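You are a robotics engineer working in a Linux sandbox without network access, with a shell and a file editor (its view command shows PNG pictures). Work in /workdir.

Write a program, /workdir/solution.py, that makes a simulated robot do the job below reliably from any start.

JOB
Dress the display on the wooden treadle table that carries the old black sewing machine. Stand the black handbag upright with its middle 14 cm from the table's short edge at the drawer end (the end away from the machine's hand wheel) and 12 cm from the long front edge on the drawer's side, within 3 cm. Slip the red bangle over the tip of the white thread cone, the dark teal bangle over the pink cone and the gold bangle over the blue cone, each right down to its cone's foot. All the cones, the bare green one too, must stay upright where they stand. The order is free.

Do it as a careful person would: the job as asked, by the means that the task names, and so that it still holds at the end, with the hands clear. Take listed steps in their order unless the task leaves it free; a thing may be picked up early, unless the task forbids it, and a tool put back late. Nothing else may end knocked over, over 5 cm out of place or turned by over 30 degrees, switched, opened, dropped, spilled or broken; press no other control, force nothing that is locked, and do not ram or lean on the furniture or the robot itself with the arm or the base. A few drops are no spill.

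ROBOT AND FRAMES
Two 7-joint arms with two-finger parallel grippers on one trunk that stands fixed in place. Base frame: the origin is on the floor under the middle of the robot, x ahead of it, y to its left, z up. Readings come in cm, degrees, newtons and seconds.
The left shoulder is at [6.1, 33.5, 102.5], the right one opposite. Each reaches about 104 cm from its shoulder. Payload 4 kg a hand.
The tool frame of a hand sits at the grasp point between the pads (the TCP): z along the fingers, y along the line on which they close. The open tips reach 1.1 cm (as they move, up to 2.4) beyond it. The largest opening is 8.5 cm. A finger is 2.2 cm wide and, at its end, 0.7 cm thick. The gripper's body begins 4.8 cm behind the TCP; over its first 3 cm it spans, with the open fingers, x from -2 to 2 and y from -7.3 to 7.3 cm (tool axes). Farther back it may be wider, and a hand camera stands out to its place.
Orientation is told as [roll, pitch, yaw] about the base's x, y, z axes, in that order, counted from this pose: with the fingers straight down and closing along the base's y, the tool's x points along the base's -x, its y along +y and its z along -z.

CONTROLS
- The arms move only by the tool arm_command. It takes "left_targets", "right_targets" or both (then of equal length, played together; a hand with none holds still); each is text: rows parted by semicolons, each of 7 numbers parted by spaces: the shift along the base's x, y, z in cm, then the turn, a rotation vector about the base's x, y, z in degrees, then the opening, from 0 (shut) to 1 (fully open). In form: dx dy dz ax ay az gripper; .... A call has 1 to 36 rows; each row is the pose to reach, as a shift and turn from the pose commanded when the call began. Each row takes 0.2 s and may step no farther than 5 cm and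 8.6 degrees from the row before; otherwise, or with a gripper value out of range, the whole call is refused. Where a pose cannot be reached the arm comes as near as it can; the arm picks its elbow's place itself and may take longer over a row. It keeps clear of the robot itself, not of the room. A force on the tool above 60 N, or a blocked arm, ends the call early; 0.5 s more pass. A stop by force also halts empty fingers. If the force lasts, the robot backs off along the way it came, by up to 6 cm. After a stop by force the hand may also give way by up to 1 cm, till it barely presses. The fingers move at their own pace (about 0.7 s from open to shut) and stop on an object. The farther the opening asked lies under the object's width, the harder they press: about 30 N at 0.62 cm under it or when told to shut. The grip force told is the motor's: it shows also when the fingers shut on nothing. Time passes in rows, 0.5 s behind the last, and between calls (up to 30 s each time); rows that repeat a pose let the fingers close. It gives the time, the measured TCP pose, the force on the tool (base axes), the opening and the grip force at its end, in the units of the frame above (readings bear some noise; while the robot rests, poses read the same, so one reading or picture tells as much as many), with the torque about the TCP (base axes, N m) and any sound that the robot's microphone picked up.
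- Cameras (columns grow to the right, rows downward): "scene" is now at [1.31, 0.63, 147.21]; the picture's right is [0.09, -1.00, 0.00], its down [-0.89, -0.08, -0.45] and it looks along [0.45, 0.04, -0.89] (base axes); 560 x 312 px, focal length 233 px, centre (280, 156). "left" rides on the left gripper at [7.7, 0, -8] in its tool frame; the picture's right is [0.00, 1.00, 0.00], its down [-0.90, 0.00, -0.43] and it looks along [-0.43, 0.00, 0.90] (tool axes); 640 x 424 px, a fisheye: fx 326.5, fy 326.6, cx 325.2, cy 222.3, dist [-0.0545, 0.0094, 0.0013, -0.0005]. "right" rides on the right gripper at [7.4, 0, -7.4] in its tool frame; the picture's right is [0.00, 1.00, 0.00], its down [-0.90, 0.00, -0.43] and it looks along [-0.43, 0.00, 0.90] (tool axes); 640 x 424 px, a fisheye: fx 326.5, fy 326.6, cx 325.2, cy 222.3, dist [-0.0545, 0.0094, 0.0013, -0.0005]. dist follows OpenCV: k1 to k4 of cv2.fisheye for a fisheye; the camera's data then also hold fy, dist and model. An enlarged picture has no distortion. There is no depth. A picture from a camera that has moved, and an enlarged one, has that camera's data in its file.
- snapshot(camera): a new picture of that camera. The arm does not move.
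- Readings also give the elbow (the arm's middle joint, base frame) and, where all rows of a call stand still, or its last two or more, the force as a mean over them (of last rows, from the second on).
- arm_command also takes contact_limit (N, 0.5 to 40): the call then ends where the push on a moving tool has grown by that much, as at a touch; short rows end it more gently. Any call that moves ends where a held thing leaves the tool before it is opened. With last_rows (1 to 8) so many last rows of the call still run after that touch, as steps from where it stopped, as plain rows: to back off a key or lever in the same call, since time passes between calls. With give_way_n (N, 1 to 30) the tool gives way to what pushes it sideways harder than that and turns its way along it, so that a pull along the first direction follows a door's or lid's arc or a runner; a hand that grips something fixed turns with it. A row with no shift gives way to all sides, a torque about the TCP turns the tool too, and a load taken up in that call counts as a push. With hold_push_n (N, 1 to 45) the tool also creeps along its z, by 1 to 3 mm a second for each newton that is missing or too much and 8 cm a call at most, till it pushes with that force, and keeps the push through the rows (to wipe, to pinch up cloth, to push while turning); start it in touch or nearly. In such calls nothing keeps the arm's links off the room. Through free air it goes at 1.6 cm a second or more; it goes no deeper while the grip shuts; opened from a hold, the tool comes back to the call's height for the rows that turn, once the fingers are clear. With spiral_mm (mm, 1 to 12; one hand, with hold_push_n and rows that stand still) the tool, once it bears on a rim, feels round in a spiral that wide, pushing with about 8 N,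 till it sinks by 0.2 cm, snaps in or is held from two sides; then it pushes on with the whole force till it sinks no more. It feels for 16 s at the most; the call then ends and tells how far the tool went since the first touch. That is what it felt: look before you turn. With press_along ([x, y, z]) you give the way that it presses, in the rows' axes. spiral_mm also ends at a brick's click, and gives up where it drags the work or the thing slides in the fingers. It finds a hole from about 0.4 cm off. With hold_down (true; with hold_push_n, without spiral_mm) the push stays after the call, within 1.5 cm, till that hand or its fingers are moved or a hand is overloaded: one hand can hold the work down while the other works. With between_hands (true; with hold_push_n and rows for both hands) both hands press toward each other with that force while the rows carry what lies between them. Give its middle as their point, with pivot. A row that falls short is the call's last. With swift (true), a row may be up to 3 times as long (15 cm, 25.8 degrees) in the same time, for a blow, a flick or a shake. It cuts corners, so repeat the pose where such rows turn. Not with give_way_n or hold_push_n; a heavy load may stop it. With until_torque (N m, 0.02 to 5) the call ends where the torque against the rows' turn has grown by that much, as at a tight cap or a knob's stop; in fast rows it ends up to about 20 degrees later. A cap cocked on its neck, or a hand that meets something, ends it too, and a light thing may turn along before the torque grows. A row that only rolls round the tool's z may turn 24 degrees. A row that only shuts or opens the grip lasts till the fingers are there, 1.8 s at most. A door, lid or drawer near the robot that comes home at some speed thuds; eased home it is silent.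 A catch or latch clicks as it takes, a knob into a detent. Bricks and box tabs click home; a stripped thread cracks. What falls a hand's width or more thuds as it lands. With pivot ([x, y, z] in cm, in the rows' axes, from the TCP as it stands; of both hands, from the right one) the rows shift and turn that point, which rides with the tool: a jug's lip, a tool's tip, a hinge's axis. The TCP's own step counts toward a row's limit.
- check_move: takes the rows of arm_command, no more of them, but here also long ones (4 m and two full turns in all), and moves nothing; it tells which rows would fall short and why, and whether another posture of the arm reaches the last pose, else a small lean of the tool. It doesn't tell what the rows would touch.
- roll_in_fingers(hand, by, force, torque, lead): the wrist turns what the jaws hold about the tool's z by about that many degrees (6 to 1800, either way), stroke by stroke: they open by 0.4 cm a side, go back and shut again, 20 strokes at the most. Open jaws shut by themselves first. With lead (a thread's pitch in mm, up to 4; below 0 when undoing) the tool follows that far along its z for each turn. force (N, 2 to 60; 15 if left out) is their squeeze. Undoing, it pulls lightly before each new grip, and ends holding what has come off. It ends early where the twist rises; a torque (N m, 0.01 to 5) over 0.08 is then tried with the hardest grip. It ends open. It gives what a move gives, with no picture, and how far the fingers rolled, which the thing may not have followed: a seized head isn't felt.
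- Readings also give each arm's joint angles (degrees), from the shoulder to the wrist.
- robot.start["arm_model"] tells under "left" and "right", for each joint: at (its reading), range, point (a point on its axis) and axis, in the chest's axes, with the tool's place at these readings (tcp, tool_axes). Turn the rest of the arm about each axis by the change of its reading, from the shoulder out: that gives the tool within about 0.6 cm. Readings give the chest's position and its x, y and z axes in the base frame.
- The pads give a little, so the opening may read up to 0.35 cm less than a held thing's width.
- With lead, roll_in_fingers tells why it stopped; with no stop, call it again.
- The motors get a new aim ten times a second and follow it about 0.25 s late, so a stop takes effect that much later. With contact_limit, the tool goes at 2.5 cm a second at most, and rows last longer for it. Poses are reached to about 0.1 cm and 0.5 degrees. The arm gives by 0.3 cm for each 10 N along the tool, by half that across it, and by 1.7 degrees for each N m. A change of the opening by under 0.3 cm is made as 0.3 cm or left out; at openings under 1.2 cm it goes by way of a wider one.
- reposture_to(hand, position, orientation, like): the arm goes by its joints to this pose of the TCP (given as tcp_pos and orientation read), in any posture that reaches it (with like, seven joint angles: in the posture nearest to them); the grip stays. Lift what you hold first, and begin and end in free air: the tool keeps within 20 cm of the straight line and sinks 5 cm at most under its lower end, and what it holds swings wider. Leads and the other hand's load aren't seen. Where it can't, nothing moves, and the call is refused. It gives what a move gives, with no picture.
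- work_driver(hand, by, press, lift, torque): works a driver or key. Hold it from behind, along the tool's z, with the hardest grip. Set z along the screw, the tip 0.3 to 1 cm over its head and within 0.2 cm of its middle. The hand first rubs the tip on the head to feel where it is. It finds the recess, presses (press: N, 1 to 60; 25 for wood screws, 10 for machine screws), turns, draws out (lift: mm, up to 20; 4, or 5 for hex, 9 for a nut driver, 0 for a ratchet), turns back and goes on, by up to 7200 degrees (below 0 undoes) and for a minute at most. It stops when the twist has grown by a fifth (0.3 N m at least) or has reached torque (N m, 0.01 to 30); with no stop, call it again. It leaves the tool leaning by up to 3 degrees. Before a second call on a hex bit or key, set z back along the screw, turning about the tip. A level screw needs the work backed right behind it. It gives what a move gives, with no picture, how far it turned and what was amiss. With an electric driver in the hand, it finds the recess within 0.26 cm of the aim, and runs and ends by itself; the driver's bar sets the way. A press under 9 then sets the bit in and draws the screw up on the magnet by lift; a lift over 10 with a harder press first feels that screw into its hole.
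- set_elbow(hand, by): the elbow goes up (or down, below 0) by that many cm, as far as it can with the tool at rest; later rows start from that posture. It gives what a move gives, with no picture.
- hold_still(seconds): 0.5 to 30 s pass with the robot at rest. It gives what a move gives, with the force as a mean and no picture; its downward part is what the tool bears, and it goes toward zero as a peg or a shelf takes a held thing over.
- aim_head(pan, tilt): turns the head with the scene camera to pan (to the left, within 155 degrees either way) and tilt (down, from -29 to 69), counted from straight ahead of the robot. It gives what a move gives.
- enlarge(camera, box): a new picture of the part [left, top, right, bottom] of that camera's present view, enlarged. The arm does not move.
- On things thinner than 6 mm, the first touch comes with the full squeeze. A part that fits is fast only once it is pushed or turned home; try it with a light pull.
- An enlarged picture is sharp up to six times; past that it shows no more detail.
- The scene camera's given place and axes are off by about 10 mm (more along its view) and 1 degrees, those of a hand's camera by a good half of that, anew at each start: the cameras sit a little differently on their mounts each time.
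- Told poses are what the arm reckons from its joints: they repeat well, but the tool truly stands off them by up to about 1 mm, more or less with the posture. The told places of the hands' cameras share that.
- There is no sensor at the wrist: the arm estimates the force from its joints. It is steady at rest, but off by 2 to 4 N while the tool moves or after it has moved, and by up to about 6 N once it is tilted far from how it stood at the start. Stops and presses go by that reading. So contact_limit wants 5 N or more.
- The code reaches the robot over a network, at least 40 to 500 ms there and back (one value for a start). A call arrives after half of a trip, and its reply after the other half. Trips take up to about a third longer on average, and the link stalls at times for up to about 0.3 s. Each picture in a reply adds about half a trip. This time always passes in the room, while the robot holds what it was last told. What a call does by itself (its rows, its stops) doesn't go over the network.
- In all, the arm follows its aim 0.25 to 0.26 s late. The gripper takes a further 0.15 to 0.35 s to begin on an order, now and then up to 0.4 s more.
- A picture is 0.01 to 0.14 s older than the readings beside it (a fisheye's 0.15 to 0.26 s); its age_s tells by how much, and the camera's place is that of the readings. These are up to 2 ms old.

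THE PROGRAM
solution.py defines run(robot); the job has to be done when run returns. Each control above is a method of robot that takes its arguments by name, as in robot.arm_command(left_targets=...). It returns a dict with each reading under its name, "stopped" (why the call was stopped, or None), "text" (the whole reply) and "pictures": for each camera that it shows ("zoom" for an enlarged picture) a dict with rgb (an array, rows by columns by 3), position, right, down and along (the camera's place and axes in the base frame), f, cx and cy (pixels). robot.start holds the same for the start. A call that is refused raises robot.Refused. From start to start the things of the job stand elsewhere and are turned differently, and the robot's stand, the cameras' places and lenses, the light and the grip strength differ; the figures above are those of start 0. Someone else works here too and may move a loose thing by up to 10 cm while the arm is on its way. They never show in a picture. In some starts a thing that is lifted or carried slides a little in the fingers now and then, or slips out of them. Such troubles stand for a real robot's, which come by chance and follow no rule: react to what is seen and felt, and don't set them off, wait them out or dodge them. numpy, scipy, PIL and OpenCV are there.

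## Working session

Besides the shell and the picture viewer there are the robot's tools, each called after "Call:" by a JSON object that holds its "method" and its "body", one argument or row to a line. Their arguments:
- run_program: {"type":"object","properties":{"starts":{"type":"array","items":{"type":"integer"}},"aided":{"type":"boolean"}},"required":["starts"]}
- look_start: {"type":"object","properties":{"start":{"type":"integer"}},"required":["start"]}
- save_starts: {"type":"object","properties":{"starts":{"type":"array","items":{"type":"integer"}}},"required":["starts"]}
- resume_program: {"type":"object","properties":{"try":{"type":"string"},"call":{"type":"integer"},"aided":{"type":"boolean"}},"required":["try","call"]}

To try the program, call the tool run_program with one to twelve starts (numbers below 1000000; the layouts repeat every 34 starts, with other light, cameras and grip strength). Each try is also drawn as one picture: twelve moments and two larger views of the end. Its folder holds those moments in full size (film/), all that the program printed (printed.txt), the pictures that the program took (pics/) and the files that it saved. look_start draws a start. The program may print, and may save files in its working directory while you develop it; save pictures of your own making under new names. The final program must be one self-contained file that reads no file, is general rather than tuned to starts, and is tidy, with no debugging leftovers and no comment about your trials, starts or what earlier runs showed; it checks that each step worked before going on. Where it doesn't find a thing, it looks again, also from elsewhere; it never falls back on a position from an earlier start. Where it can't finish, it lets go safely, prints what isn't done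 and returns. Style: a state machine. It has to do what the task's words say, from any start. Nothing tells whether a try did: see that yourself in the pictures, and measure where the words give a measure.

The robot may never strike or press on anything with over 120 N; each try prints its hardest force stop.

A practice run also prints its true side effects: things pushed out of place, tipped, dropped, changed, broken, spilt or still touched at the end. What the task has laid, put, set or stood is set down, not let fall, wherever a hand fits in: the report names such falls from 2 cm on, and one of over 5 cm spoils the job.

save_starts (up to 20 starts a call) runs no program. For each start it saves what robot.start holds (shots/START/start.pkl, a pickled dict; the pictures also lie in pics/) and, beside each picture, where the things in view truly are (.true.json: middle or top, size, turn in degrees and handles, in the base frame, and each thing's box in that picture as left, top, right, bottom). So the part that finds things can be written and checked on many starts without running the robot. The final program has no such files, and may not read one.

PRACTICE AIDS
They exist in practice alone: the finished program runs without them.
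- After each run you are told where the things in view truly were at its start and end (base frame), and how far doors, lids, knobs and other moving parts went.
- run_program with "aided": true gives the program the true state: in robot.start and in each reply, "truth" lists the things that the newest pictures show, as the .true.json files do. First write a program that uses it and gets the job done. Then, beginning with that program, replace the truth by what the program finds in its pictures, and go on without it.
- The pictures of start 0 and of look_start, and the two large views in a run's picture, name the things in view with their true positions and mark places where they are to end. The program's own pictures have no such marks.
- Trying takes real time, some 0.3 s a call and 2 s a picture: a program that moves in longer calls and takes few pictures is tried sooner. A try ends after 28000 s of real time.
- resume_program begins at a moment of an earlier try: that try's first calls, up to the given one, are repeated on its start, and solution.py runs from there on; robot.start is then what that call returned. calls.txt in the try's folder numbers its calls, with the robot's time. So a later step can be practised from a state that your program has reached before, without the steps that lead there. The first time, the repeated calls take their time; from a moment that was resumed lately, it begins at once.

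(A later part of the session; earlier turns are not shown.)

```bash
cd /workdir && cat src/c_plan.py src/d_hand.py
```

```text
# ---------------------------------------------------------------------------- planning

def ring_grips(world, foot, opening, skip, tilt=RING_TILT):
    """Poses in which the right hand holds a bangle with its foot at a point: (clearance, pose), best first."""
    surface, options = hand_surface(opening), []
    for turn in np.arange(-80.0, 81.0, 5.0) if tilt == RING_TILT else np.arange(-130.0, 101.0, 5.0):
        pose = np.array([0.0, 0.0, 0.0, 0.0, tilt, world.table[5] - 90.0 + turn])
        axes = tool_axes(pose)
        pose[:2] = (foot - axes @ (PAD_CORNER * [tilt / RING_TILT, 1.0, 1.0]))[:2]
        pose[2] = foot[2] + RING_GRIP_HEIGHT - (axes @ PAD_CORNER)[2]
        reach = np.linalg.norm(pose[:3] - WRIST_BACK * axes[:, 2] - RIGHT_SHOULDER)
        if 25.5 < reach < 71.0:
            gap = world.clearance(surface, pose, skip)
            merit = min(gap, 1.0) + 0.3 * min(gap, 2.0) + 0.1 * min(reach, 29.0) - 0.006 * abs(turn)
            options.append((merit, gap, pose))
    return [(gap, pose) for _, gap, pose in sorted(options, key=lambda option: -option[0]) if gap > 0.0]


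def free_spot(world, ring):
    """A place near a held bangle where it can be laid down and taken again."""
    spots = world.from_table(grid_points((18.0, 8.0), 1.0, 0.0).reshape(-1, 3) + [14.0, -8.0, 0.0])
    room = world.distance(spots + UP, [ring]) - RING_RADIUS
    cost = np.linalg.norm((spots - world.things[ring][:3])[:, :2], axis=1) + 8.0 * np.maximum(4.0 - room, 0.0)
    for spot in spots[np.argsort(cost)[:60:5]]:
        if any(gap > 0.6 for gap, _ in ring_grips(world, spot, RING_OPENING, [ring])):
            return spot
    return spots[np.argmax(room)]


def bag_gaps(world, x, y, turn):
    """For poses of the bag in the table's frame: the room round it, and how far it hangs over the edge."""
    c, s = np.cos(np.radians(turn)), np.sin(np.radians(turn))
    gap, overhang = 9.0, 0.0
    for name, pose in world.things.items():
        if name != "bag":
            px, py = world.to_table(pose[:3])[:2]
            offsets = np.stack([c * (px - x) + s * (py - y), c * (py - y) - s * (px - x)], -1)
            radius = RING_RADIUS if name in RINGS else CONE_RADIUS
            gap = np.minimum(gap, box_distance(offsets, centred(BAG_HALF)) - radius)
    for u, v in itertools.product(np.linspace(-BAG_HALF[0], BAG_HALF[0], 13), (-BAG_HALF[1], BAG_HALF[1])):
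        side = np.stack([x + c * u - s * v, y + s * u + c * v], -1)
        gap = np.minimum(gap, box_distance(side, MACHINE[0, :2]))
        overhang = np.maximum(overhang, box_distance(side, centred(TABLE_HALF)))
    return gap, overhang


def bag_route(world):
    """Poses that take the bag, carried low, round the other things to its goal; and the least room on the way."""
    bag = world.things["bag"]
    start = np.append(world.to_table(bag[:3])[:2], bag[5] - world.table[5])
    xs = BAG_GOAL[0] + np.arange(-6.0, max(start[0] - BAG_GOAL[0], 20.0) + 6.0, 0.75)
    ys = BAG_GOAL[1] + np.arange(-10.5, max(start[1] - BAG_GOAL[1], 4.0) + 3.0, 0.75)
    x, y, turn = np.meshgrid(xs, ys, start[2] + np.arange(-105.0, 106.0, 5.0), indexing="ij")
    gap, overhang = bag_gaps(world, x, y, turn)
    toll = 1 + 3 * np.maximum(2.5 - gap, 0) ** 2 + 300 * np.maximum(0.6 - gap, 0) + 0.2 * overhang

    index, links = np.arange(x.size).reshape(x.shape), []
    for step in itertools.product((-1, 0, 1), repeat=3):
        if step > (0, 0, 0):
            here = tuple(slice(max(-k, 0), n - max(k, 0)) for k, n in zip(step, x.shape))
            there = tuple(slice(max(k, 0), n - max(-k, 0)) for k, n in zip(step, x.shape))
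            cost = 0.375 * np.linalg.norm(step) * (toll[here] + toll[there])
            links.append((cost.ravel(), index[here].ravel(), index[there].ravel()))
    costs, sources, targets = (np.concatenate(column) for column in zip(*links))
    first = np.argmin((x - start[0]) ** 2 + (y - start[1]) ** 2 + (turn - start[2]) ** 2)
    travel, previous = dijkstra(sparse.csr_matrix((costs, (sources, targets)), shape=(x.size, x.size)),
                                directed=False, indices=first, return_predecessors=True)

    miss = np.hypot(x - BAG_GOAL[0], y - BAG_GOAL[1])
    ending = 12 * miss ** 2 + 40 * np.maximum(2.0 - gap, 0) ** 2 + 8 * overhang + np.where(miss > 2.0, np.inf, 0)
    chain = [np.argmin(travel + ending.ravel())]
    while chain[0] != first:
        chain.insert(0, previous[chain[0]])
    route = np.stack([x, y, turn], -1).reshape(-1, 3)[chain]
    route = np.vstack([start, start, route[1:], route[-1], route[-1]])
    route = ndimage.uniform_filter1d(route, 3, axis=0, mode="nearest")
    poses = [world.pose_from_table([px, py, 0.0, 0.0, 0.0, yaw]) for px, py, yaw in route]
    return np.array(poses), gap.ravel()[chain[min(3, len(chain) - 1):]].min()


# ---------------------------------------------------------------------------- moving

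class Trouble(Exception):
    """A step did not go as it should."""


def path(stops, step):
    """Poses, one for each row, on straight lines through the given ones."""
    poses = []
    for start, end in zip(stops, stops[1:]):
        change = end - start
        count = int(max(np.linalg.norm(change[:3]) / step, np.linalg.norm(change[3:]) / min(7.0, 4.0 * step))) + 1
        poses += [start + change * share for share in np.arange(1, count + 1) / count]
    return poses


class Hand:
    """One arm with its gripper."""

    def __init__(self, robot, side):
        self.robot, self.side = robot, side
        self.pose, self.opening, self.asked_opening = np.zeros(6), FULL_OPENING, FULL_OPENING
        self.read(robot.start)

    def read(self, reply):
        pose = np.array([*reply[self.side + "_tcp_pos"], *reply[self.side + "_orientation"]])
        pose[5] = self.pose[5] + wrap(pose[5] - self.pose[5])
        self.pose, self.opening = pose, reply[self.side + "_gripper_width"]

    def holds(self):
        return self.asked_opening == 0 and abs(self.opening - HELD_OPENING) < 0.4

    def rows(self, poses):
        lines, back = [], thing_axes(self.pose).T
        for pose in poses:
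            turn = Rotation.from_matrix(thing_axes(pose) @ back).as_rotvec(degrees=True)
            numbers = (*(pose - self.pose)[:3], *turn, self.asked_opening / FULL_OPENING)
            lines.append(" ".join(f"{number:.3f}" for number in numbers))
        return {self.side + "_targets": ";".join(lines)}

    def reaches(self, stops):
        poses = path([self.pose, *stops], 5.0)
        return "every row is in reach" in self.robot.check_move(**self.rows(poses[::-(len(poses) // 36 + 1)][::-1]))

    def play(self, poses, **options):
        """Runs through poses, one a row. Tells whether a force stopped the hand."""
        held = self.holds()
        for part in np.array_split(poses, len(poses) // 23 + 1):
            reply = self.robot.arm_command(**self.rows(part), **options)
            self.read(reply)
            if held and self.asked_opening == 0 and (not self.holds() or "left the tool" in (reply["stopped"] or "")):
                raise Trouble("it slipped out of the fingers")
            if reply["stopped"]:
                return True
            if np.linalg.norm((self.pose - part[-1]) * [1, 1, 1, 0.3, 0.3, 0.3]) > 1.2:
                raise Trouble("the arm fell short")
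        return False

    def move(self, *stops, step=3.5):
        if self.play(path([self.pose, *stops, stops[-1], stops[-1]], step)):
            raise Trouble("the arm was stopped")

    def touch(self, goal, step, force):
        """Feels its way toward a pose. Tells whether it met something."""
        return self.play(path([self.pose, goal, goal], step), contact_limit=force)

    def set_opening(self, width):
        self.asked_opening = width
        self.play([self.pose] * 6)

    def reposture(self, pose, joints):
        self.read(self.robot.reposture_to(hand=self.side, position=pose[:3].tolist(), like=joints,
                                          orientation=wrap(pose[3:]).tolist()))
        self.pose[5] = pose[5] + wrap(self.pose[5] - pose[5])
```

```bash
cd /workdir && cat src/e_job.py
```

```text
# ---------------------------------------------------------------------------- the job

class Dresser:
    """The state machine. Each state does one step, checks it and returns the next state.

    glance -> survey -> choose -> ... -> let_go -> withdraw -> choose -> ... -> look_round -> finish
    the bag:   reach_bag -> carry_bag -> lower_load
    a bangle:  reach_ring -> lift_ring -> carry_ring -> thread_ring (or lay_ring_aside -> lower_load)
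    """

    def __init__(self, robot):
        self.robot, self.world = robot, World()
        self.left, self.right = Hand(robot, "left"), Hand(robot, "right")
        self.hands = {"left": self.left, "right": self.right}
        pictures = robot.start["pictures"]
        self.first_views = [View(side, pictures[side], hand) for side, hand in self.hands.items()]
        self.head_views = [View("scene", pictures["scene"])]
        self.task, self.hand = None, self.right
        self.load = None  # the held thing's place in the tool frame and its turn against the hand
        self.route = None  # the bag's way to its goal
        self.needs_regrip = False  # the bangle is not held level in a leaning hand
        self.set_down = set()  # bangles that were lowered onto their seats by hand
        self.attempts = dict.fromkeys(TASKS, 0)
        self.searches = 0
        self.checked = False  # the whole table was looked over since the last task

    def run(self):
        state = self.glance
        while state is not None:
            try:
                state = state()
            except (Trouble, self.robot.Refused) as trouble:
                print(f"{title(self.task) if self.task else 'looking'}: {trouble}")
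                state = self.after_trouble(state)
        left_over = [f"the {title(task)} is not in its place" for task in TASKS if not self.is_done(task)]
        left_over += [f"the {title(name)} is not found" for name in self.world.missing()]
        print("Not done: " + "; ".join(left_over) + "." if left_over else "The display is dressed.")

    def after_trouble(self, state):
        """The state that leads safely out of one that went wrong."""
        if state in (self.turn_head, self.finish):
            return None
        if state == self.withdraw:
            return self.choose
        if state == self.lower_load or self.load is None or not self.hand.holds():
            return self.let_go
        if state == self.lay_ring_aside or self.task == "bag":
            return self.lower_load
        return self.lay_ring_aside

    # ------------------------------------------------------------------------ helpers

    def is_done(self, task):
        world = self.world
        if task not in world.things:
            return False
        if task == "bag":
            return apart(world.to_table(world.things[task][:3]), BAG_GOAL) < BAG_TOLERANCE
        return task in self.set_down and world.cone_under(task) == PAIRS[task]

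    def can_try(self, task):
        found = task in self.world.things and PAIRS.get(task, task) in self.world.things
        return found and self.attempts[task] < MAX_ATTEMPTS and not self.is_done(task)

    def urgency(self, task):
        """Orders the work: the bag, then the cone that leaves the hand the least room; what keeps failing waits."""
        room = -1.0
        if task != "bag":
            room = max((gap for gap, _ in self.seat_grips(task)), default=np.inf)
        return self.attempts[task] // 3, room

    def seat_grips(self, ring):
        return ring_grips(self.world, self.world.seat(PAIRS[ring])[:3], RELEASE_OPENING, [ring, PAIRS[ring]])

    def bag_grip(self):
        bag, table = self.world.things["bag"], self.world.table
        yaw = table[5] + 180.0 + wrap(bag[5] - table[5], 180.0)
        return np.array([*bag[:2], table[2] + BAG_GRIP_HEIGHT, 0.0, 0.0, yaw])

    def grasp(self):
        self.hand.set_opening(0)
        if not self.hand.holds():
            raise Trouble("the fingers missed it")
        self.note_load(self.world.things[self.task])

    def note_load(self, pose):
        offset = (pose - self.hand.pose)[:3] @ tool_axes(self.hand.pose)
        self.load = (offset * [1.0, 0.0, 1.0], pose[5] - self.hand.pose[5])  # the pads centre it

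    def held_pose(self):
        offset, turn = self.load
        yaw = self.hand.pose[5] + turn if self.task == "bag" else 0.0
        return np.array([*(self.hand.pose[:3] + tool_axes(self.hand.pose) @ offset), 0.0, 0.0, yaw])

    def view(self, hand):
        view = View(hand.side, self.robot.snapshot(camera=hand.side)["pictures"][hand.side], hand)
        view.balance(self.world)
        return view

    def look(self, tolerance=0.0):
        """Looks at what is near the working hand. Tells whether anything has moved or is gone.

        The thing in work keeps its known pose unless it is seen farther from it than the tolerance.
        """
        world, views, task = self.world, [self.view(self.hand)], self.task
        before, changed = world.things.get(task), False
        if self.load is not None:
            quality, _, pose = try_pose(world, views, task, self.held_pose(), HELD, (1.2, 0.6, 0.3))
            if quality > FAIR:
                self.note_load(pose)
            world.things[task] = self.held_pose()
        elif task is not None and track(world, views, task, tolerance):
            changed = before is None or task not in world.things or apart(before, world.things[task]) > 0.6
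        below = np.append(self.hand.pose[:2], TABLE_HEIGHT)
        for name in THINGS:
            if name != task and (name not in world.things or world.distance_to(name, below) < 25.0):
                changed |= track(world, views, name, 1.5 if name == "bag" else 0.7)
        return changed

    def way_to(self, hand, goal):
        """The stops of the lowest way to a pose that keeps clear of everything."""
        surface, skip = hand_surface(max(hand.opening, hand.asked_opening)), []
        if self.load is not None and hand is self.hand:
            surface = np.vstack([surface, self.load[0] + circle(RING_RADIUS, 0.0) @ tool_axes(hand.pose)])
            skip = [self.task]
        margin = min(1.5, *(self.world.clearance(surface, pose, skip) - 0.2 for pose in (hand.pose, goal)))
        for height in (0.0, 20.0, 26.0, 32.0):
            stops = [shifted(pose, max(height - self.world.height(pose), 0.0) * UP) for pose in (hand.pose, goal)]
            if all(self.world.clearance(surface, pose, skip) > margin for pose in path(stops, 2.5)):
                break
        return [*stops, goal] if height else [goal]

    def visit(self, hand, place):
        """Takes an empty hand as near as it gets to a pose in the table's frame."""
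        goal = self.world.pose_from_table(place)
        if np.linalg.norm(goal - hand.pose) > 5.0:
            try:
                hand.move(*self.way_to(hand, goal))
            except (Trouble, self.robot.Refused) as trouble:
                print(f"{hand.side} hand, on its way: {trouble}")

    def views_from(self, places):
        views = []
        for side, place in places:
            self.visit(self.hands[side], place)
            views.append(self.view(self.hands[side]))
        return views

    def go_above(self, grips, height):
        """Takes the right hand to a height above the best grip that it can reach, and returns that grip."""
        for _, grip in grips[:8]:
            stops = self.way_to(self.right, shifted(grip, height * UP))
            if self.right.reaches([*stops, grip]):
                self.right.move(*stops, step=3.5 if self.load is None else 1.5)
                return grip
        if grips and self.load is None:
            self.visit(self.right, PARKING["right"])
            self.right.reposture(self.right.pose, LEANING_POSTURE)
        raise Trouble("no grip is in reach" if grips else "there is no room for the hand")

    def raise_ring(self):
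        rise = max(RING_CARRY_HEIGHT - self.world.height(self.held_pose()), 0.0)
        self.right.move(shifted(self.right.pose, rise * UP), step=1.5)

    # ------------------------------------------------------------------------ states: looking

    def glance(self):
        """Finds the table roughly in the wide pictures."""
        self.world = World()
        self.world.table = find_table(self.world, self.first_views + self.head_views)
        return self.turn_head if self.world.table is None else self.survey

    def turn_head(self):
        """Takes one more wide picture, with the head aimed elsewhere."""
        if len(self.head_views) > len(HEAD_AIMS):
            raise Trouble("the table is not found")
        pan, tilt = HEAD_AIMS[len(self.head_views) - 1]
        self.robot.aim_head(pan=pan, tilt=tilt)
        self.head_views.append(View("scene", self.robot.snapshot(camera="scene")["pictures"]["scene"]))
        return self.glance

    def survey(self):
        """Measures the table and the things on it with both hands' cameras."""
        for view in self.first_views:
            view.balance(self.world)
        views = self.first_views + self.views_from(SURVEY)
        calibrate(self.world, views)
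        return self.choose if agreement(self.world, views, "table")[0] > FAIR else self.turn_head

    def look_round(self):
        """Looks over the table from both sides, and from more places while something is missing."""
        self.task, self.checked, views = None, True, []
        for places in LOOK_ROUND:
            views += self.views_from(places)
            for name in THINGS:
                track(self.world, views, name, 0.7)
            if not self.world.missing():
                return self.choose
        self.searches += 1
        return self.choose

    def choose(self):
        """Picks the next task and clears the other hand away; looks round first if in doubt or at the end."""
        tasks = [task for task in TASKS if self.can_try(task)]
        worth_a_search = self.world.missing() and self.searches < MAX_SEARCHES
        if not self.checked and (worth_a_search or not tasks):
            return self.look_round
        if not tasks:
            return self.finish
        self.task, self.checked = min(tasks, key=self.urgency), False
        self.attempts[self.task] += 1
        self.hand, other = (self.left, self.right) if self.task == "bag" else (self.right, self.left)
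        self.visit(other, PARKING[other.side])
        return self.reach_bag if self.task == "bag" else self.reach_ring

    # ------------------------------------------------------------------------ states: the bag

    def reach_bag(self):
        """Brings the open fingers down on both sides of the bag's top, looking twice on the way."""
        hand = self.left
        hand.asked_opening = FULL_OPENING
        for height, tolerance in ((12.0, 0.0), (6.5, 1.5)):
            hand.move(*self.way_to(hand, shifted(self.bag_grip(), height * UP)))
            if self.look(tolerance):
                return self.withdraw
        self.route, room = bag_route(self.world)
        if room < 0.3:
            raise Trouble("its way is blocked")
        hand.move(shifted(self.bag_grip(), 4.0 * UP), step=1.5)
        if hand.touch(self.bag_grip(), 0.5, 8):
            raise Trouble("the fingers met something")
        return self.carry_bag

    def carry_bag(self):
        """Grips the bag and carries it along its route, just above the table."""
        self.grasp()
        lifted = shifted(self.left.pose, BAG_LIFT * UP)
        self.left.move(lifted, step=0.5)
        self.left.move(*(lifted + self.route - self.route[0]), step=1.5)
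        return self.lower_load

    # ------------------------------------------------------------------------ states: a bangle

    def reach_ring(self):
        """Brings the open fingers down on both sides of the bangle, looking twice on the way."""
        world, hand, ring = self.world, self.right, self.task
        self.set_down.discard(ring)
        aim = world.things[ring].copy()
        for tilt in (RING_TILT, *NARROW_TILTS):
            grips = ring_grips(world, aim[:3], RING_OPENING, [ring, world.cone_under(ring)], tilt)
            if grips:
                break
        self.needs_regrip = tilt != RING_TILT or np.hypot(*aim[3:5]) > 8.0
        hand.asked_opening = RING_OPENING
        planned = self.go_above(grips, 14.0)

        def above_grip(height):
            return shifted(planned, [*(world.things[ring] - aim)[:2], height])

        if self.look():
            return self.withdraw
        hand.move(above_grip(12.0), above_grip(3.0), step=2.0)
        if self.look():
            return self.withdraw
        if hand.touch(above_grip(0.0), 0.5, 8):
            raise Trouble("the fingers met something")
        return self.lift_ring

    def lift_ring(self):
        """Grips the bangle and lifts it above the tips of the cones, unless it is on its own cone already."""
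        self.grasp()
        if self.world.cone_under(self.task) == PAIRS[self.task] and not self.needs_regrip:
            self.right.move(shifted(self.right.pose, 1.5 * UP), step=0.5)
            return self.thread_ring
        self.raise_ring()
        self.look()
        return self.carry_ring

    def carry_ring(self):
        """Takes the bangle over its cone, till a look shows the two in line and the grip still good."""
        world, ring, cone = self.world, self.task, PAIRS[self.task]
        for _ in range(3):
            sag = (tool_axes(self.right.pose) @ (PAD_CORNER - self.load[0]))[2] - RING_GRIP_HEIGHT
            if self.needs_regrip or sag > 1.0 or cone not in world.things:
                break
            grips = self.seat_grips(ring)
            if grips and apart(world.things[ring], world.things[cone]) < 0.8:
                return self.thread_ring
            self.go_above(grips, RING_CARRY_HEIGHT - RING_SEAT + max(sag, 0.0))
            self.look()
        return self.lay_ring_aside

    def thread_ring(self):
        """Lowers the bangle round its cone till it sits, and looks whether that is at the foot."""
        world, hand, ring, cone = self.world, self.right, self.task, PAIRS[self.task]
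        for _ in range(2):
            goal = shifted(hand.pose, (world.seat(cone) - self.held_pose())[:3])
            hand.move(shifted(goal, (hand.pose[2] - goal[2]) * UP), step=1.0)
            if hand.pose[2] < goal[2] + 1.0 or not hand.touch(shifted(goal, UP), 0.5, 6):
                hand.touch(shifted(goal, -0.8 * UP), 0.2, 5)
            self.look()
            if world.cone_under(ring) != cone:
                raise Trouble("the cone is not inside it")
            if world.height(world.things[ring]) < RING_SEAT + 0.6:
                self.set_down.add(ring)
                return self.let_go
        raise Trouble("it did not go down to the foot")

    def lay_ring_aside(self):
        """Takes the bangle over a free spot of the table, where it can be gripped anew."""
        world, hand, ring = self.world, self.right, self.task
        self.raise_ring()
        world.things[ring] = self.held_pose()
        tilt = min((RING_TILT, *NARROW_TILTS), key=lambda tilt: abs(tilt - hand.pose[4]))
        grip = self.go_above(ring_grips(world, free_spot(world, ring), RING_OPENING, [ring], tilt),
                             RING_CARRY_HEIGHT + 1.0)
        hand.move(shifted(grip, 5.0 * UP), step=1.5)
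        return self.lower_load

    # ------------------------------------------------------------------------ states: letting go

    def lower_load(self):
        """Lowers what the hand holds till it stands on something."""
        hand = self.hand
        if self.task == "bag":
            drop = self.world.height(hand.pose) - BAG_GRIP_HEIGHT + 0.6
        else:
            drop = self.world.height(hand.pose[:3] + tool_axes(hand.pose) @ PAD_CORNER) - 0.15
        hand.touch(shifted(hand.pose, -drop * UP), 0.3, 5)
        return self.let_go

    def let_go(self):
        """Opens the fingers, and notes where to expect what they held."""
        world, task = self.world, self.task
        if self.load is not None:
            world.things[task], self.load = self.held_pose(), None
            world.things[task][2] = world.table[2]
            if task in RINGS and world.cone_under(task):
                world.things[task] = world.seat(world.cone_under(task))
        if self.hand.asked_opening == 0:
            self.hand.set_opening(FULL_OPENING if task == "bag" else RELEASE_OPENING)
        return self.withdraw

    def withdraw(self):
        """Lifts the hand straight up and looks at what it leaves behind."""
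        rise = max(CLEAR_HEIGHT[self.hand.side] - self.world.height(self.hand.pose), 0.0)
        self.hand.move(shifted(self.hand.pose, rise * UP), step=2.0)
        self.look()
        return self.choose

    def finish(self):
        """Takes both hands clear of the display."""
        for side, hand in self.hands.items():
            self.visit(hand, PARKING[side])
        return None


def run(robot):
    Dresser(robot).run()
```

```bash
cd /workdir && cat src/z_dev.py; cat tr.py; cat rp.py; ls runs | tail -30
```

```text
import json, time, traceback
def _tpose(t): return np.array([*t['centre'][:2],t['centre'][2]-t['size'][2]/2,t['tilt'],0,t['yaw']])
class Dev(Dresser):
    def __init__(self,robot):
        super().__init__(robot); self.f=open('trace.txt','w'); self.log=[]; self.truth=[]; self.now=0; self.errs=[]; self.arm=99
        for hand in (self.left,self.right):
            def wrapread(hand=hand,orig=hand.read):
                def read(reply):
                    orig(reply); self.now=reply['time']; hand.joints=reply[hand.side+'_joint angles']
                    if self.world.table is not None:
                        wr=hand.pose[:3]-WRIST_BACK*tool_axes(hand.pose)[:,2]; el=np.array(reply[hand.side+'_elbow']); P=np.linspace(wr,el,12)
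                        top=box_distance(self.world.to_table(P),np.array([(-38,38),(-22,22),(-76,0.)])); self.arm=min(self.arm,float(np.minimum(top,self.world.distance(P)).min()))
                        self.say('     ',hand.side[0],self.world.to_table(hand.pose[:3]).round(2),(hand.pose[3:]-[0,0,self.world.table[5]]).round(),hand.opening,np.round(hand.joints).astype(int),reply[hand.side+'_wrist_force'],reply['stopped'] or '',reply.get('heard',''),[reply[k] for k in reply if 'out of reach' in k] or '')
                return read
            hand.read=wrapread()
        for name in 'glance turn_head survey look_round choose reach_bag carry_bag reach_ring lift_ring carry_ring thread_ring lay_ring_aside lower_load let_go withdraw finish'.split():
            def wrapstate(name=name,orig=getattr(self,name)):
                def state():
                    self.state=name; self.say('==',name,self.task); t=time.process_time()
                    try: r=orig()
                    except Exception as e: self.say('!! ',repr(e)); raise
                    if name in('survey','look_round'): self.report()
                    if name=='survey': self.say('   errors',{k:v.round(2) for k,v in self.world.errors.items() if k!='scene'},'table',self.world.table.round(2))
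                    return r
                state.__name__=name
                return state
            setattr(self,name,wrapstate())
    def say(self,*a): print(f'{self.now:6.1f}',*a,file=self.f,flush=True)
    def view(self,hand):
        r=self.robot.snapshot(camera=hand.side); self.truth+=[t for t in r.get('truth',[]) if 'centre' in t]
        view=View(hand.side,r['pictures'][hand.side],hand); view.balance(self.world)
        self.log.append(dict(cam=hand.side,pose=hand.pose.tolist(),opening=hand.opening,task=self.task,held=self.load is not None,truth=r.get('truth'),table=self.world.table.tolist(),things={k:v.tolist() for k,v in self.world.things.items()},errors={k:v.tolist() for k,v in self.world.errors.items()}))
        json.dump(self.log,open('log.json','w')); self.say('   picture',len(self.log)-1)
        return view
    def report(self):
        out=[]
        for n in THINGS:
            if n not in self.world.things: out.append(n+':MISSING'); continue
            p=self.world.things[n]; kind='quilted handbag' if n=='bag' else 'bangle' if n in RINGS else 'thread cone'
            ts=[_tpose(t) for t in self.truth if t['name']==kind]
            s=f'{n}{self.world.to_table(p[:3]).round(1)}'+(f' lean{np.hypot(*p[3:5]):.0f}' if np.hypot(*p[3:5])>1 else '')
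            if ts:
                t=min(ts,key=lambda t:np.linalg.norm((t-p)[:3]))
                if apart(t,p)<6.5 or n=='bag': s+=f' e{apart(t,p):.2f}/{p[2]-t[2]:.1f}'+(f' TILT{t[3]}' if t[3]>4 else '')
            out.append(s)
        self.say('   ',' '.join(out)); self.truth=[]
    def look(self,*a):
        c=super().look(*a); self.report()
        if c: self.say('   CHANGED')
        return c
class Faulty:
    """Opens the right hand on purpose at random moments while it carries a bangle."""
    def __init__(self,robot,count):
        self.r=robot; self.count=count; self.bag=1; self.rng=np.random.default_rng(int(robot.start['pictures']['left']['rgb'].sum())%100000); self.phase=self.pick()
    def pick(self): return self.rng.choice(['lift_ring','carry_ring','carry_ring','carry_ring','thread_ring'])
    def __getattr__(self,k): return getattr(self.r,k)
    def arm_command(self,**kw):
        d=self.dev
        if self.bag and 'left_targets' in kw and d.load is not None and d.state=='carry_bag' and kw['left_targets'].count(';')>9:
            rows=kw['left_targets'].split(';'); k=int(self.rng.integers(2,len(rows)-4)); self.bag-=1; d.say('   FAULT at row',k)
            rows=rows[:k]+[' '.join(r.split()[:6]+['1']) for r in rows[k:k+3]]
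            return self.r.arm_command(left_targets=';'.join(rows+rows[-1:]))
        rows=kw.get('right_targets','').split(';')
        if self.count and 'right_targets' in kw and d.load is not None and d.state==self.phase and d.right.holds() and (len(rows)>6 or d.state=='thread_ring') and not d.needs_regrip:
            k=int(self.rng.integers(0,max(len(rows)-4,1))); self.count-=1; self.phase=self.pick()
            rows=rows[:k]+[' '.join(r.split()[:6]+['1']) for r in rows[k:k+4]]
            d.say('   FAULT at row',k); kw=dict(right_targets=';'.join(rows+rows[-1:]))
        return self.r.arm_command(**kw)
def run(robot):
    np.set_printoptions(precision=2,suppress=True,linewidth=200)
    if FAULTS: robot=Faulty(robot,FAULTS)
    d=Dev(robot)
    if FAULTS: robot.dev=d
    d.run(); print('time',d.now,'attempts',list(d.attempts.values()),'cpu',round(time.process_time()),'forearm',round(d.arm,1))
import sys,re
# compact trace: only changed estimates
last={}
for l in open(sys.argv[1]+'/trace.txt'):
    l=l.rstrip()
    if ' bag' in l and 'white' in l and '==' not in l:
        items=re.findall(r'(\w+)(:MISSING|\[[^\]]*\](?: lean\S+)?(?: e\S+)?(?: TILT\S+)?)',l)
        out=[]
        for n,v in items:
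            key=v.split(']')[0].replace('-0. ',' 0. ')
            if last.get(n)!=key or 'TILT' in v or re.search(r' e(0\.[5-9]|[1-9])',v): out.append(n+re.sub(r' +',' ',v))
            last[n]=key
        print('        ->',' '.join(out))
    else:
        l=re.sub(r' +',' ',l); l=re.sub(r'stopped in row (\d+) \(\w+ hand\): (.{32}).*?(\[|$)',r'STOP\1 \2',l)
        if len(sys.argv)>2 and re.match(r' ?[\d.]+ [lr] \[',l) and 'STOP' not in l and 'row' not in l: continue
        print(l[:230])
# replay helpers: pictures of a dev run with the world as the program knew it
import sys,glob,json,time,copy,os
from lib import pic,Image
exec(open('my/final.py').read())
np.set_printoptions(precision=2,suppress=True,linewidth=190)
class FH:
    def __init__(s,pose,opening=8.5): s.pose=np.array(pose); s.opening=opening
def tpose(t): return np.array([*t['centre'][:2],t['centre'][2]-t['size'][2]/2,0,0,t['yaw']])
def kind(n): return 'quilted handbag' if n=='bag' else 'bangle' if n in RINGS else 'thread cone'
def frames(d):
    L=json.load(open(d+'/log.json')); F=sorted(f for f in glob.glob(d+'/pics/*.png') if '/000_' not in f and 'scene' not in f)
    return list(zip(F,L))
def world_at(e):
    w=World(); w.table=np.array(e['table']); w.errors={a:np.array(b) for a,b in e['errors'].items()}
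    w.things={a:np.array(b) for a,b in e['things'].items()}
    return w
def view_at(f,e,w):
    v=View(e['cam'],pic(f[:-4]),FH(e['pose'],e['opening'])); v.balance(w); return v
def true_near(e,n,p,r=2.5):
    ts=[tpose(t) for t in e['truth'] or [] if t['name']==kind(n) and 'centre' in t]
    ts=[t for t in ts if np.linalg.norm((t-p)[:3])<r]
    return min(ts,key=lambda t:np.linalg.norm((t-p)[:3])) if ts else None
def draw(w,v,names,reach=.4,S=2):
    im=cv2.resize(v.picture['rgb'],None,fx=S,fy=S,interpolation=cv2.INTER_CUBIC)
    for n in names:
        P,N,s,px,sh=edges(w,v,n,reach)
        if not len(P): continue
        a=(v.project(w,P)+.5)*S; b=(v.project(w,P+N*np.nan_to_num(s)[:,None])+.5)*S
        for p,q,k,x in zip(a,b,s,px):
            cv2.circle(im,tuple(p.astype(int)),1,(255,0,255) if np.isnan(k) else (0,255,0) if abs(k)<.1+1.2*x else (255,255,0),-1)
            if np.isfinite(k): cv2.line(im,tuple(p.astype(int)),tuple(q.astype(int)),(0,255,255),1)
    return im
if __name__=='__main__':
    ims=[]
    for spec in sys.argv[1:]:
        d,k,n,*after=spec.split(':'); FR=frames('runs/'+d); f,e=FR[int(k)]; w=world_at(FR[int(k)+int(after[0]) if after else int(k)][1]); v=view_at(f,e,w)
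        print(spec,agreement(w,[v],n))
        im=draw(w,v,[n],.5,3)
        lk=cv2.resize((255*likeness(n,v.rgb)).astype('u1'),None,fx=3,fy=3)[...,None].repeat(3,2)
        c=(v.project(w,w.things[n][:3]+(8 if n=='bag' else 5 if n in CONES else 1)*UP)*3).astype(int)
        x0=int(np.clip(c[0]-330,0,im.shape[1]-660)); y0=int(np.clip(c[1]-330,0,im.shape[0]-660))
        ims.append(np.vstack([im[y0:y0+660,x0:x0+660],lk[y0:y0+660,x0:x0+660]]))
    o=Image.fromarray(np.hstack(ims)); W=min(1600,420*len(ims)); o.resize((W,int(W*o.height/o.width)),Image.LANCZOS).save('my/a.png')
015_start32
015_start37
015_start41
015_start43
015_start47
015_start8
015_start85
015_start93
016_start2
016_start3
016_start4
016_start5
017_start108
017_start112
017_start113
017_start114
017_start117
017_start118
017_start120
017_start121
017_start122
017_start123
017_start124
017_start126
018_start137
018_start145
018_start150
018_start157
018_start158
018_start169
```

```bash
cd /workdir && python3 tr.py runs/018_start145 | head -90; ls runs/018_start145 runs/018_start145/pics | head -60
```

```text
 0.0 == glance None
 0.0 == survey None
 5.3 l [-22.01 -8.05 32. ] [ 0. 10. 160.] 8.5 [ 13 12 6 87 -12 80 86] [2.0, 0.1, 0.1]
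 5.3 picture 0
 9.4 l [-15.97 -15.99 30.03] [ -0. 25. 250.] 8.5 [ 30 -1 -12 111 20 53 -50] [0.4, 0.3, 0.0]
 9.4 picture 1
 11.5 r [ 27.35 -15.72 26.81] [ 0. 15. 40.] 8.5 [ 35 54 89 67 -55 117 -175] [-0.5, -0.2, -2.6] ['row 6 (row 6: joint 6, 7 at its end (1 is at the shoulder); short by 1.2 cm and 3.0 degrees)']
 11.5 picture 2
 12.4 r [ 27.39 -15.81 26.81] [ 0. 15. 40.] 8.5 [ 35 54 89 67 -55 117 -176] [-0.5, -0.1, 0.3] ['row 1 (row 1: joint 6, 7 at its end (1 is at the shoulder); short by 0.6 cm and 7.0 degrees)']
 12.4 picture 3
 13.4 r [ 27.36 -15.91 26.69] [ 1. 15. 39.] 8.5 [ 34 54 89 68 -55 117 -176] [-0.3, 1.2, -1.5] ['row 1 (row 1: joint 6, 7 at its end (1 is at the shoulder); short by 0.3 cm and 6.0 degrees)']
 13.4 picture 4
 14.3 r [ 27.35 -16.05 26.57] [ 1. 15. 39.] 8.5 [ 35 55 90 69 -56 118 -175] [-1.0, 1.0, -0.3] ['row 1 (row 1: joint 6, 7 at its end (1 is at the shoulder); short by 0.3 cm and 6.0 degrees)']
 14.3 picture 5
        -> bag[ -7.8 -12.4 0. ] e0.06/0.1 white[12.6 -3.7 0. ] e0.10/0.1 pink[23.2 -4.5 0. ] e0.12/0.1 blue[32.4 -5.9 -0. ] e0.19/0.0 green[-29. 8.1 -0. ] e0.17/0.0 red[ 11.7 -15.4 -0. ] e0.04/-0.0 teal[ 21.2 -15.3 -0. ] e0.05/-0.0 gold[ 30.1 -16.8 -0. ] e0.09/-0.0
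 14.3 errors {'left': array([ 0.29, -0.4 , 0.36, -0.25, 0.14, -0.3 ]), 'right': array([ 0.39, 0.31, -0.28, -0.2 , -0.11, -0.91])} table [ 60.32 3.48 76. 0. 0. -69.89]
 14.3 == choose None
 35.2 r [ 27.23 -17.63 26.55] [ 1. 15. 36.] 8.5 [ 35 54 90 70 -56 117 -176] [-0.5, 1.5, -1.9] ['row 1 (row 1: joint 6, 7 at its end (1 is at the shoulder); short by 0.7 cm and 6.0 degrees)']
 35.2 == reach_bag bag
 38.4 l [ -7.76 -12.31 25.63] [ 0. 0. 182.] 8.5 [ 24 26 -14 80 6 76 30] [0.2, 0.0, 2.1]
 38.4 picture 6
        -> 
 40.0 l [ -7.83 -12.48 20.23] [ -0. 0. 182.] 8.5 [ 24 28 -14 87 7 66 28] [0.9, 0.8, 0.9]
 40.0 picture 7
        -> 
 41.8 l [ -7.79 -12.44 17.66] [ -0. 0. 182.] 8.5 [ 24 30 -14 89 8 62 28] [0.2, 1.6, 0.3]
 44.1 l [ -7.82 -12.42 13.71] [ 0. -0. 182.] 8.5 [ 25 33 -13 92 8 57 27] [-0.2, 0.6, 1.4]
 44.1 == carry_bag bag
 46.5 l [ -7.82 -12.41 13.76] [ 0. -0. 182.] 6.98 [ 25 32 -13 92 8 56 27] [-0.3, -0.4, 1.9]
 48.3 l [ -7.85 -12.47 15.25] [ 0. -0. 182.] 6.98 [ 24 31 -14 91 8 59 28] [0.2, -0.5, -4.5]
 48.3 FAULT at row 4
 50.5 l [-11.21 -12.19 15.29] [ 0. -0. 182.] 8.5 [ 21 28 -14 96 8 57 30] [1.6, -0.8, 1.1]
 50.5 !! Trouble('it slipped out of the fingers')
 50.5 == let_go bag
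 52.3 l [-11.2 -12.19 15.27] [ 0. -0. 182.] 8.5 [ 21 28 -14 96 8 57 30] [1.6, -0.9, 1.1]
 52.3 == withdraw bag
 54.7 l [-11.25 -12.21 28.96] [ 0. -0. 182.] 8.5 [ 20 21 -15 80 5 79 32] [-0.1, 0.7, 0.4]
 54.7 picture 8
        -> bag[ -9.9 -12.8 0. ] e0.07/0.1
 54.7 CHANGED
 54.7 == choose bag
 55.8 r [ 27.36 -17.73 26.55] [ 1. 15. 35.] 8.5 [ 35 54 91 70 -56 117 -176] [-3.4, 1.2, -1.9] ['row 1 (row 1: joint 6, 7 at its end (1 is at the shoulder); short by 0.7 cm and 6.0 degrees)']
 55.8 == reach_bag bag
 57.2 l [ -9.88 -12.73 25.71] [ 0. -0. 181.] 8.5 [ 22 23 -15 83 6 74 31] [0.1, 0.8, -0.3]
 57.2 picture 9
        -> bag[-10. -12.8 0. ] e0.12/0.1
 58.8 l [-10. -12.82 20.18] [ -0. 0. 181.] 8.5 [ 22 26 -15 91 7 65 30] [1.2, 0.2, 1.1]
 58.8 picture 10
        -> 
 60.6 l [ -9.96 -12.74 17.71] [ -0. 0. 181.] 8.5 [ 23 27 -13 93 7 61 31] [2.2, 0.9, 1.8]
 63.2 l [ -9.97 -12.8 13.69] [ -0. 0. 181.] 8.5 [ 24 30 -13 97 8 54 30] [1.0, 1.2, 0.8]
 63.2 == carry_bag bag
 65.5 l [ -9.99 -12.69 13.74] [ 0. 0. 181.] 6.98 [ 23 30 -13 96 8 55 30] [1.4, 1.6, 0.5]
 67.3 l [ -9.99 -12.77 15.23] [ 0. -0. 181.] 6.98 [ 23 29 -13 95 8 57 30] [0.1, 0.8, -4.7]
 70.5 l [-17.97 -12.89 15.28] [ 0. 0. 181.] 6.98 [ 15 22 -14 107 6 52 38] [0.7, -0.2, -2.6]
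 73.5 l [-24.02 -9.89 15.15] [ 0. -0. 181.] 6.98 [ 6 20 -12 110 6 51 48] [0.2, -0.1, -5.0]
 73.5 == lower_load bag
 75.6 l [-24.05 -9.94 13.72] [ 0. -0. 181.] 6.98 [ 6 22 -12 111 6 48 48] [0.8, 0.5, -3.5] STOP7 the force on the tool changed by
 75.6 == let_go bag
 77.8 l [-24.04 -9.92 13.72] [ 0. 0. 181.] 8.5 [ 6 22 -12 111 6 48 48] [0.6, 0.5, 0.1]
 77.8 == withdraw bag
 80.3 l [-24.02 -9.93 29.03] [ 0. 0. 180.] 8.5 [ 4 11 -14 94 3 76 51] [1.1, -1.6, -0.2]
 80.3 picture 11
        -> bag[-24. -10.1 0. ] e0.19/0.0
 80.3 == choose bag
 83.2 l [-36. -16.04 42.03] [ -0. 10. 130.] 8.5 [-12 -2 -5 84 -8 103 126] [2.0, -1.5, 0.1]
 83.2 == reach_ring teal
 85.5 r [ 27.39 -17.8 26.52] [ 1. 15. 35.] 8.11 [ 35 54 91 70 -56 117 -176] [0.1, 1.7, -3.6] ['row 1 (row 1: joint 6, 7 at its end (1 is at the shoulder); short by 0.8 cm and 6.0 degrees)']
 100.8 r [ 27.4 -17.8 26.49] [ 1. 15. 35.] 8.11 [-31 50 -75 67 34 99 111] [-2.0, 0.9, -0.4]
 100.8 !! Trouble('no grip is in reach')
 100.8 == let_go teal
 100.8 == withdraw teal
 102.0 r [ 27.4 -17.81 26.48] [ 1. 15. 35.] 8.11 [-31 50 -75 67 34 99 111] [-1.9, 0.9, -0.2]
 102.0 picture 12
        -> teal[ 21.3 -15.6 -0. ] e0.29/-0.0
 102.0 == choose teal
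 102.0 == reach_ring teal
 106.0 r [ 21.67 -15.89 16.18] [ 0. 48. -35.] 8.11 [-56 58 -72 107 12 35 71] [-1.3, 0.6, -1.4]
 106.0 picture 13
        -> teal[ 21.5 -15.5 -0. ] e0.31/-0.0
 109.0 r [ 21.8 -15.74 5.16] [ 0. 48. -35.] 8.11 [-53 69 -62 109 18 24 76] [0.4, 0.6, -2.4]
 109.0 picture 14
        -> teal[ 21.6 -15.5 -0. ] e0.42/-0.0
 111.4 r [ 21.98 -15.74 2.12] [ 0. 48. -35.] 8.11 [-52 72 -59 109 20 21 77] [0.6, 2.7, -1.3]
 111.4 == lift_ring teal
 113.6 r [ 21.99 -15.74 2.15] [ 0. 48. -35.] 6.9 [-52 72 -59 109 20 21 77] [-0.2, 2.3, -0.9]
 116.6 r [ 22.01 -15.72 15.72] [ 0. 48. -35.] 6.9 [-56 59 -71 107 12 34 71] [0.4, 0.5, -3.1]
 116.6 picture 15
        -> teal[ 21.5 -15.4 13.4] e0.25/-0.1
 116.6 == carry_ring teal
runs/018_start145:
calls.txt
film
film.png
log.json
pics
printed.txt
solution.py
trace.txt

runs/018_start145/pics:
000_left.json
000_left.png
000_right.json
000_right.png
000_scene.json
000_scene.png
003_left.json
003_left.png
005_left.json
005_left.png
008_right.json
008_right.png
010_right.json
010_right.png
012_right.json
012_right.png
014_right.json
014_right.png
018_left.json
018_left.png
020_left.json
020_left.png
031_left.json
031_left.png
034_left.json
034_left.png
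036_left.json
036_left.png
050_left.json
050_left.png
065_right.json
065_right.png
068_right.json
068_right.png
071_right.json
071_right.png
076_right.json
076_right.png
082_right.json
082_right.png
085_right.json
085_right.png
087_right.json
087_right.png
096_right.json
096_right.png
099_right.json
099_right.png
102_right.json
Traceback (most recent call last):
  File "/workdir/tr.py", line 17, in <module>
    print(l[:230])
    ~~~~~^^^^^^^^^
BrokenPipeError: [Errno 32] Broken pipe
```

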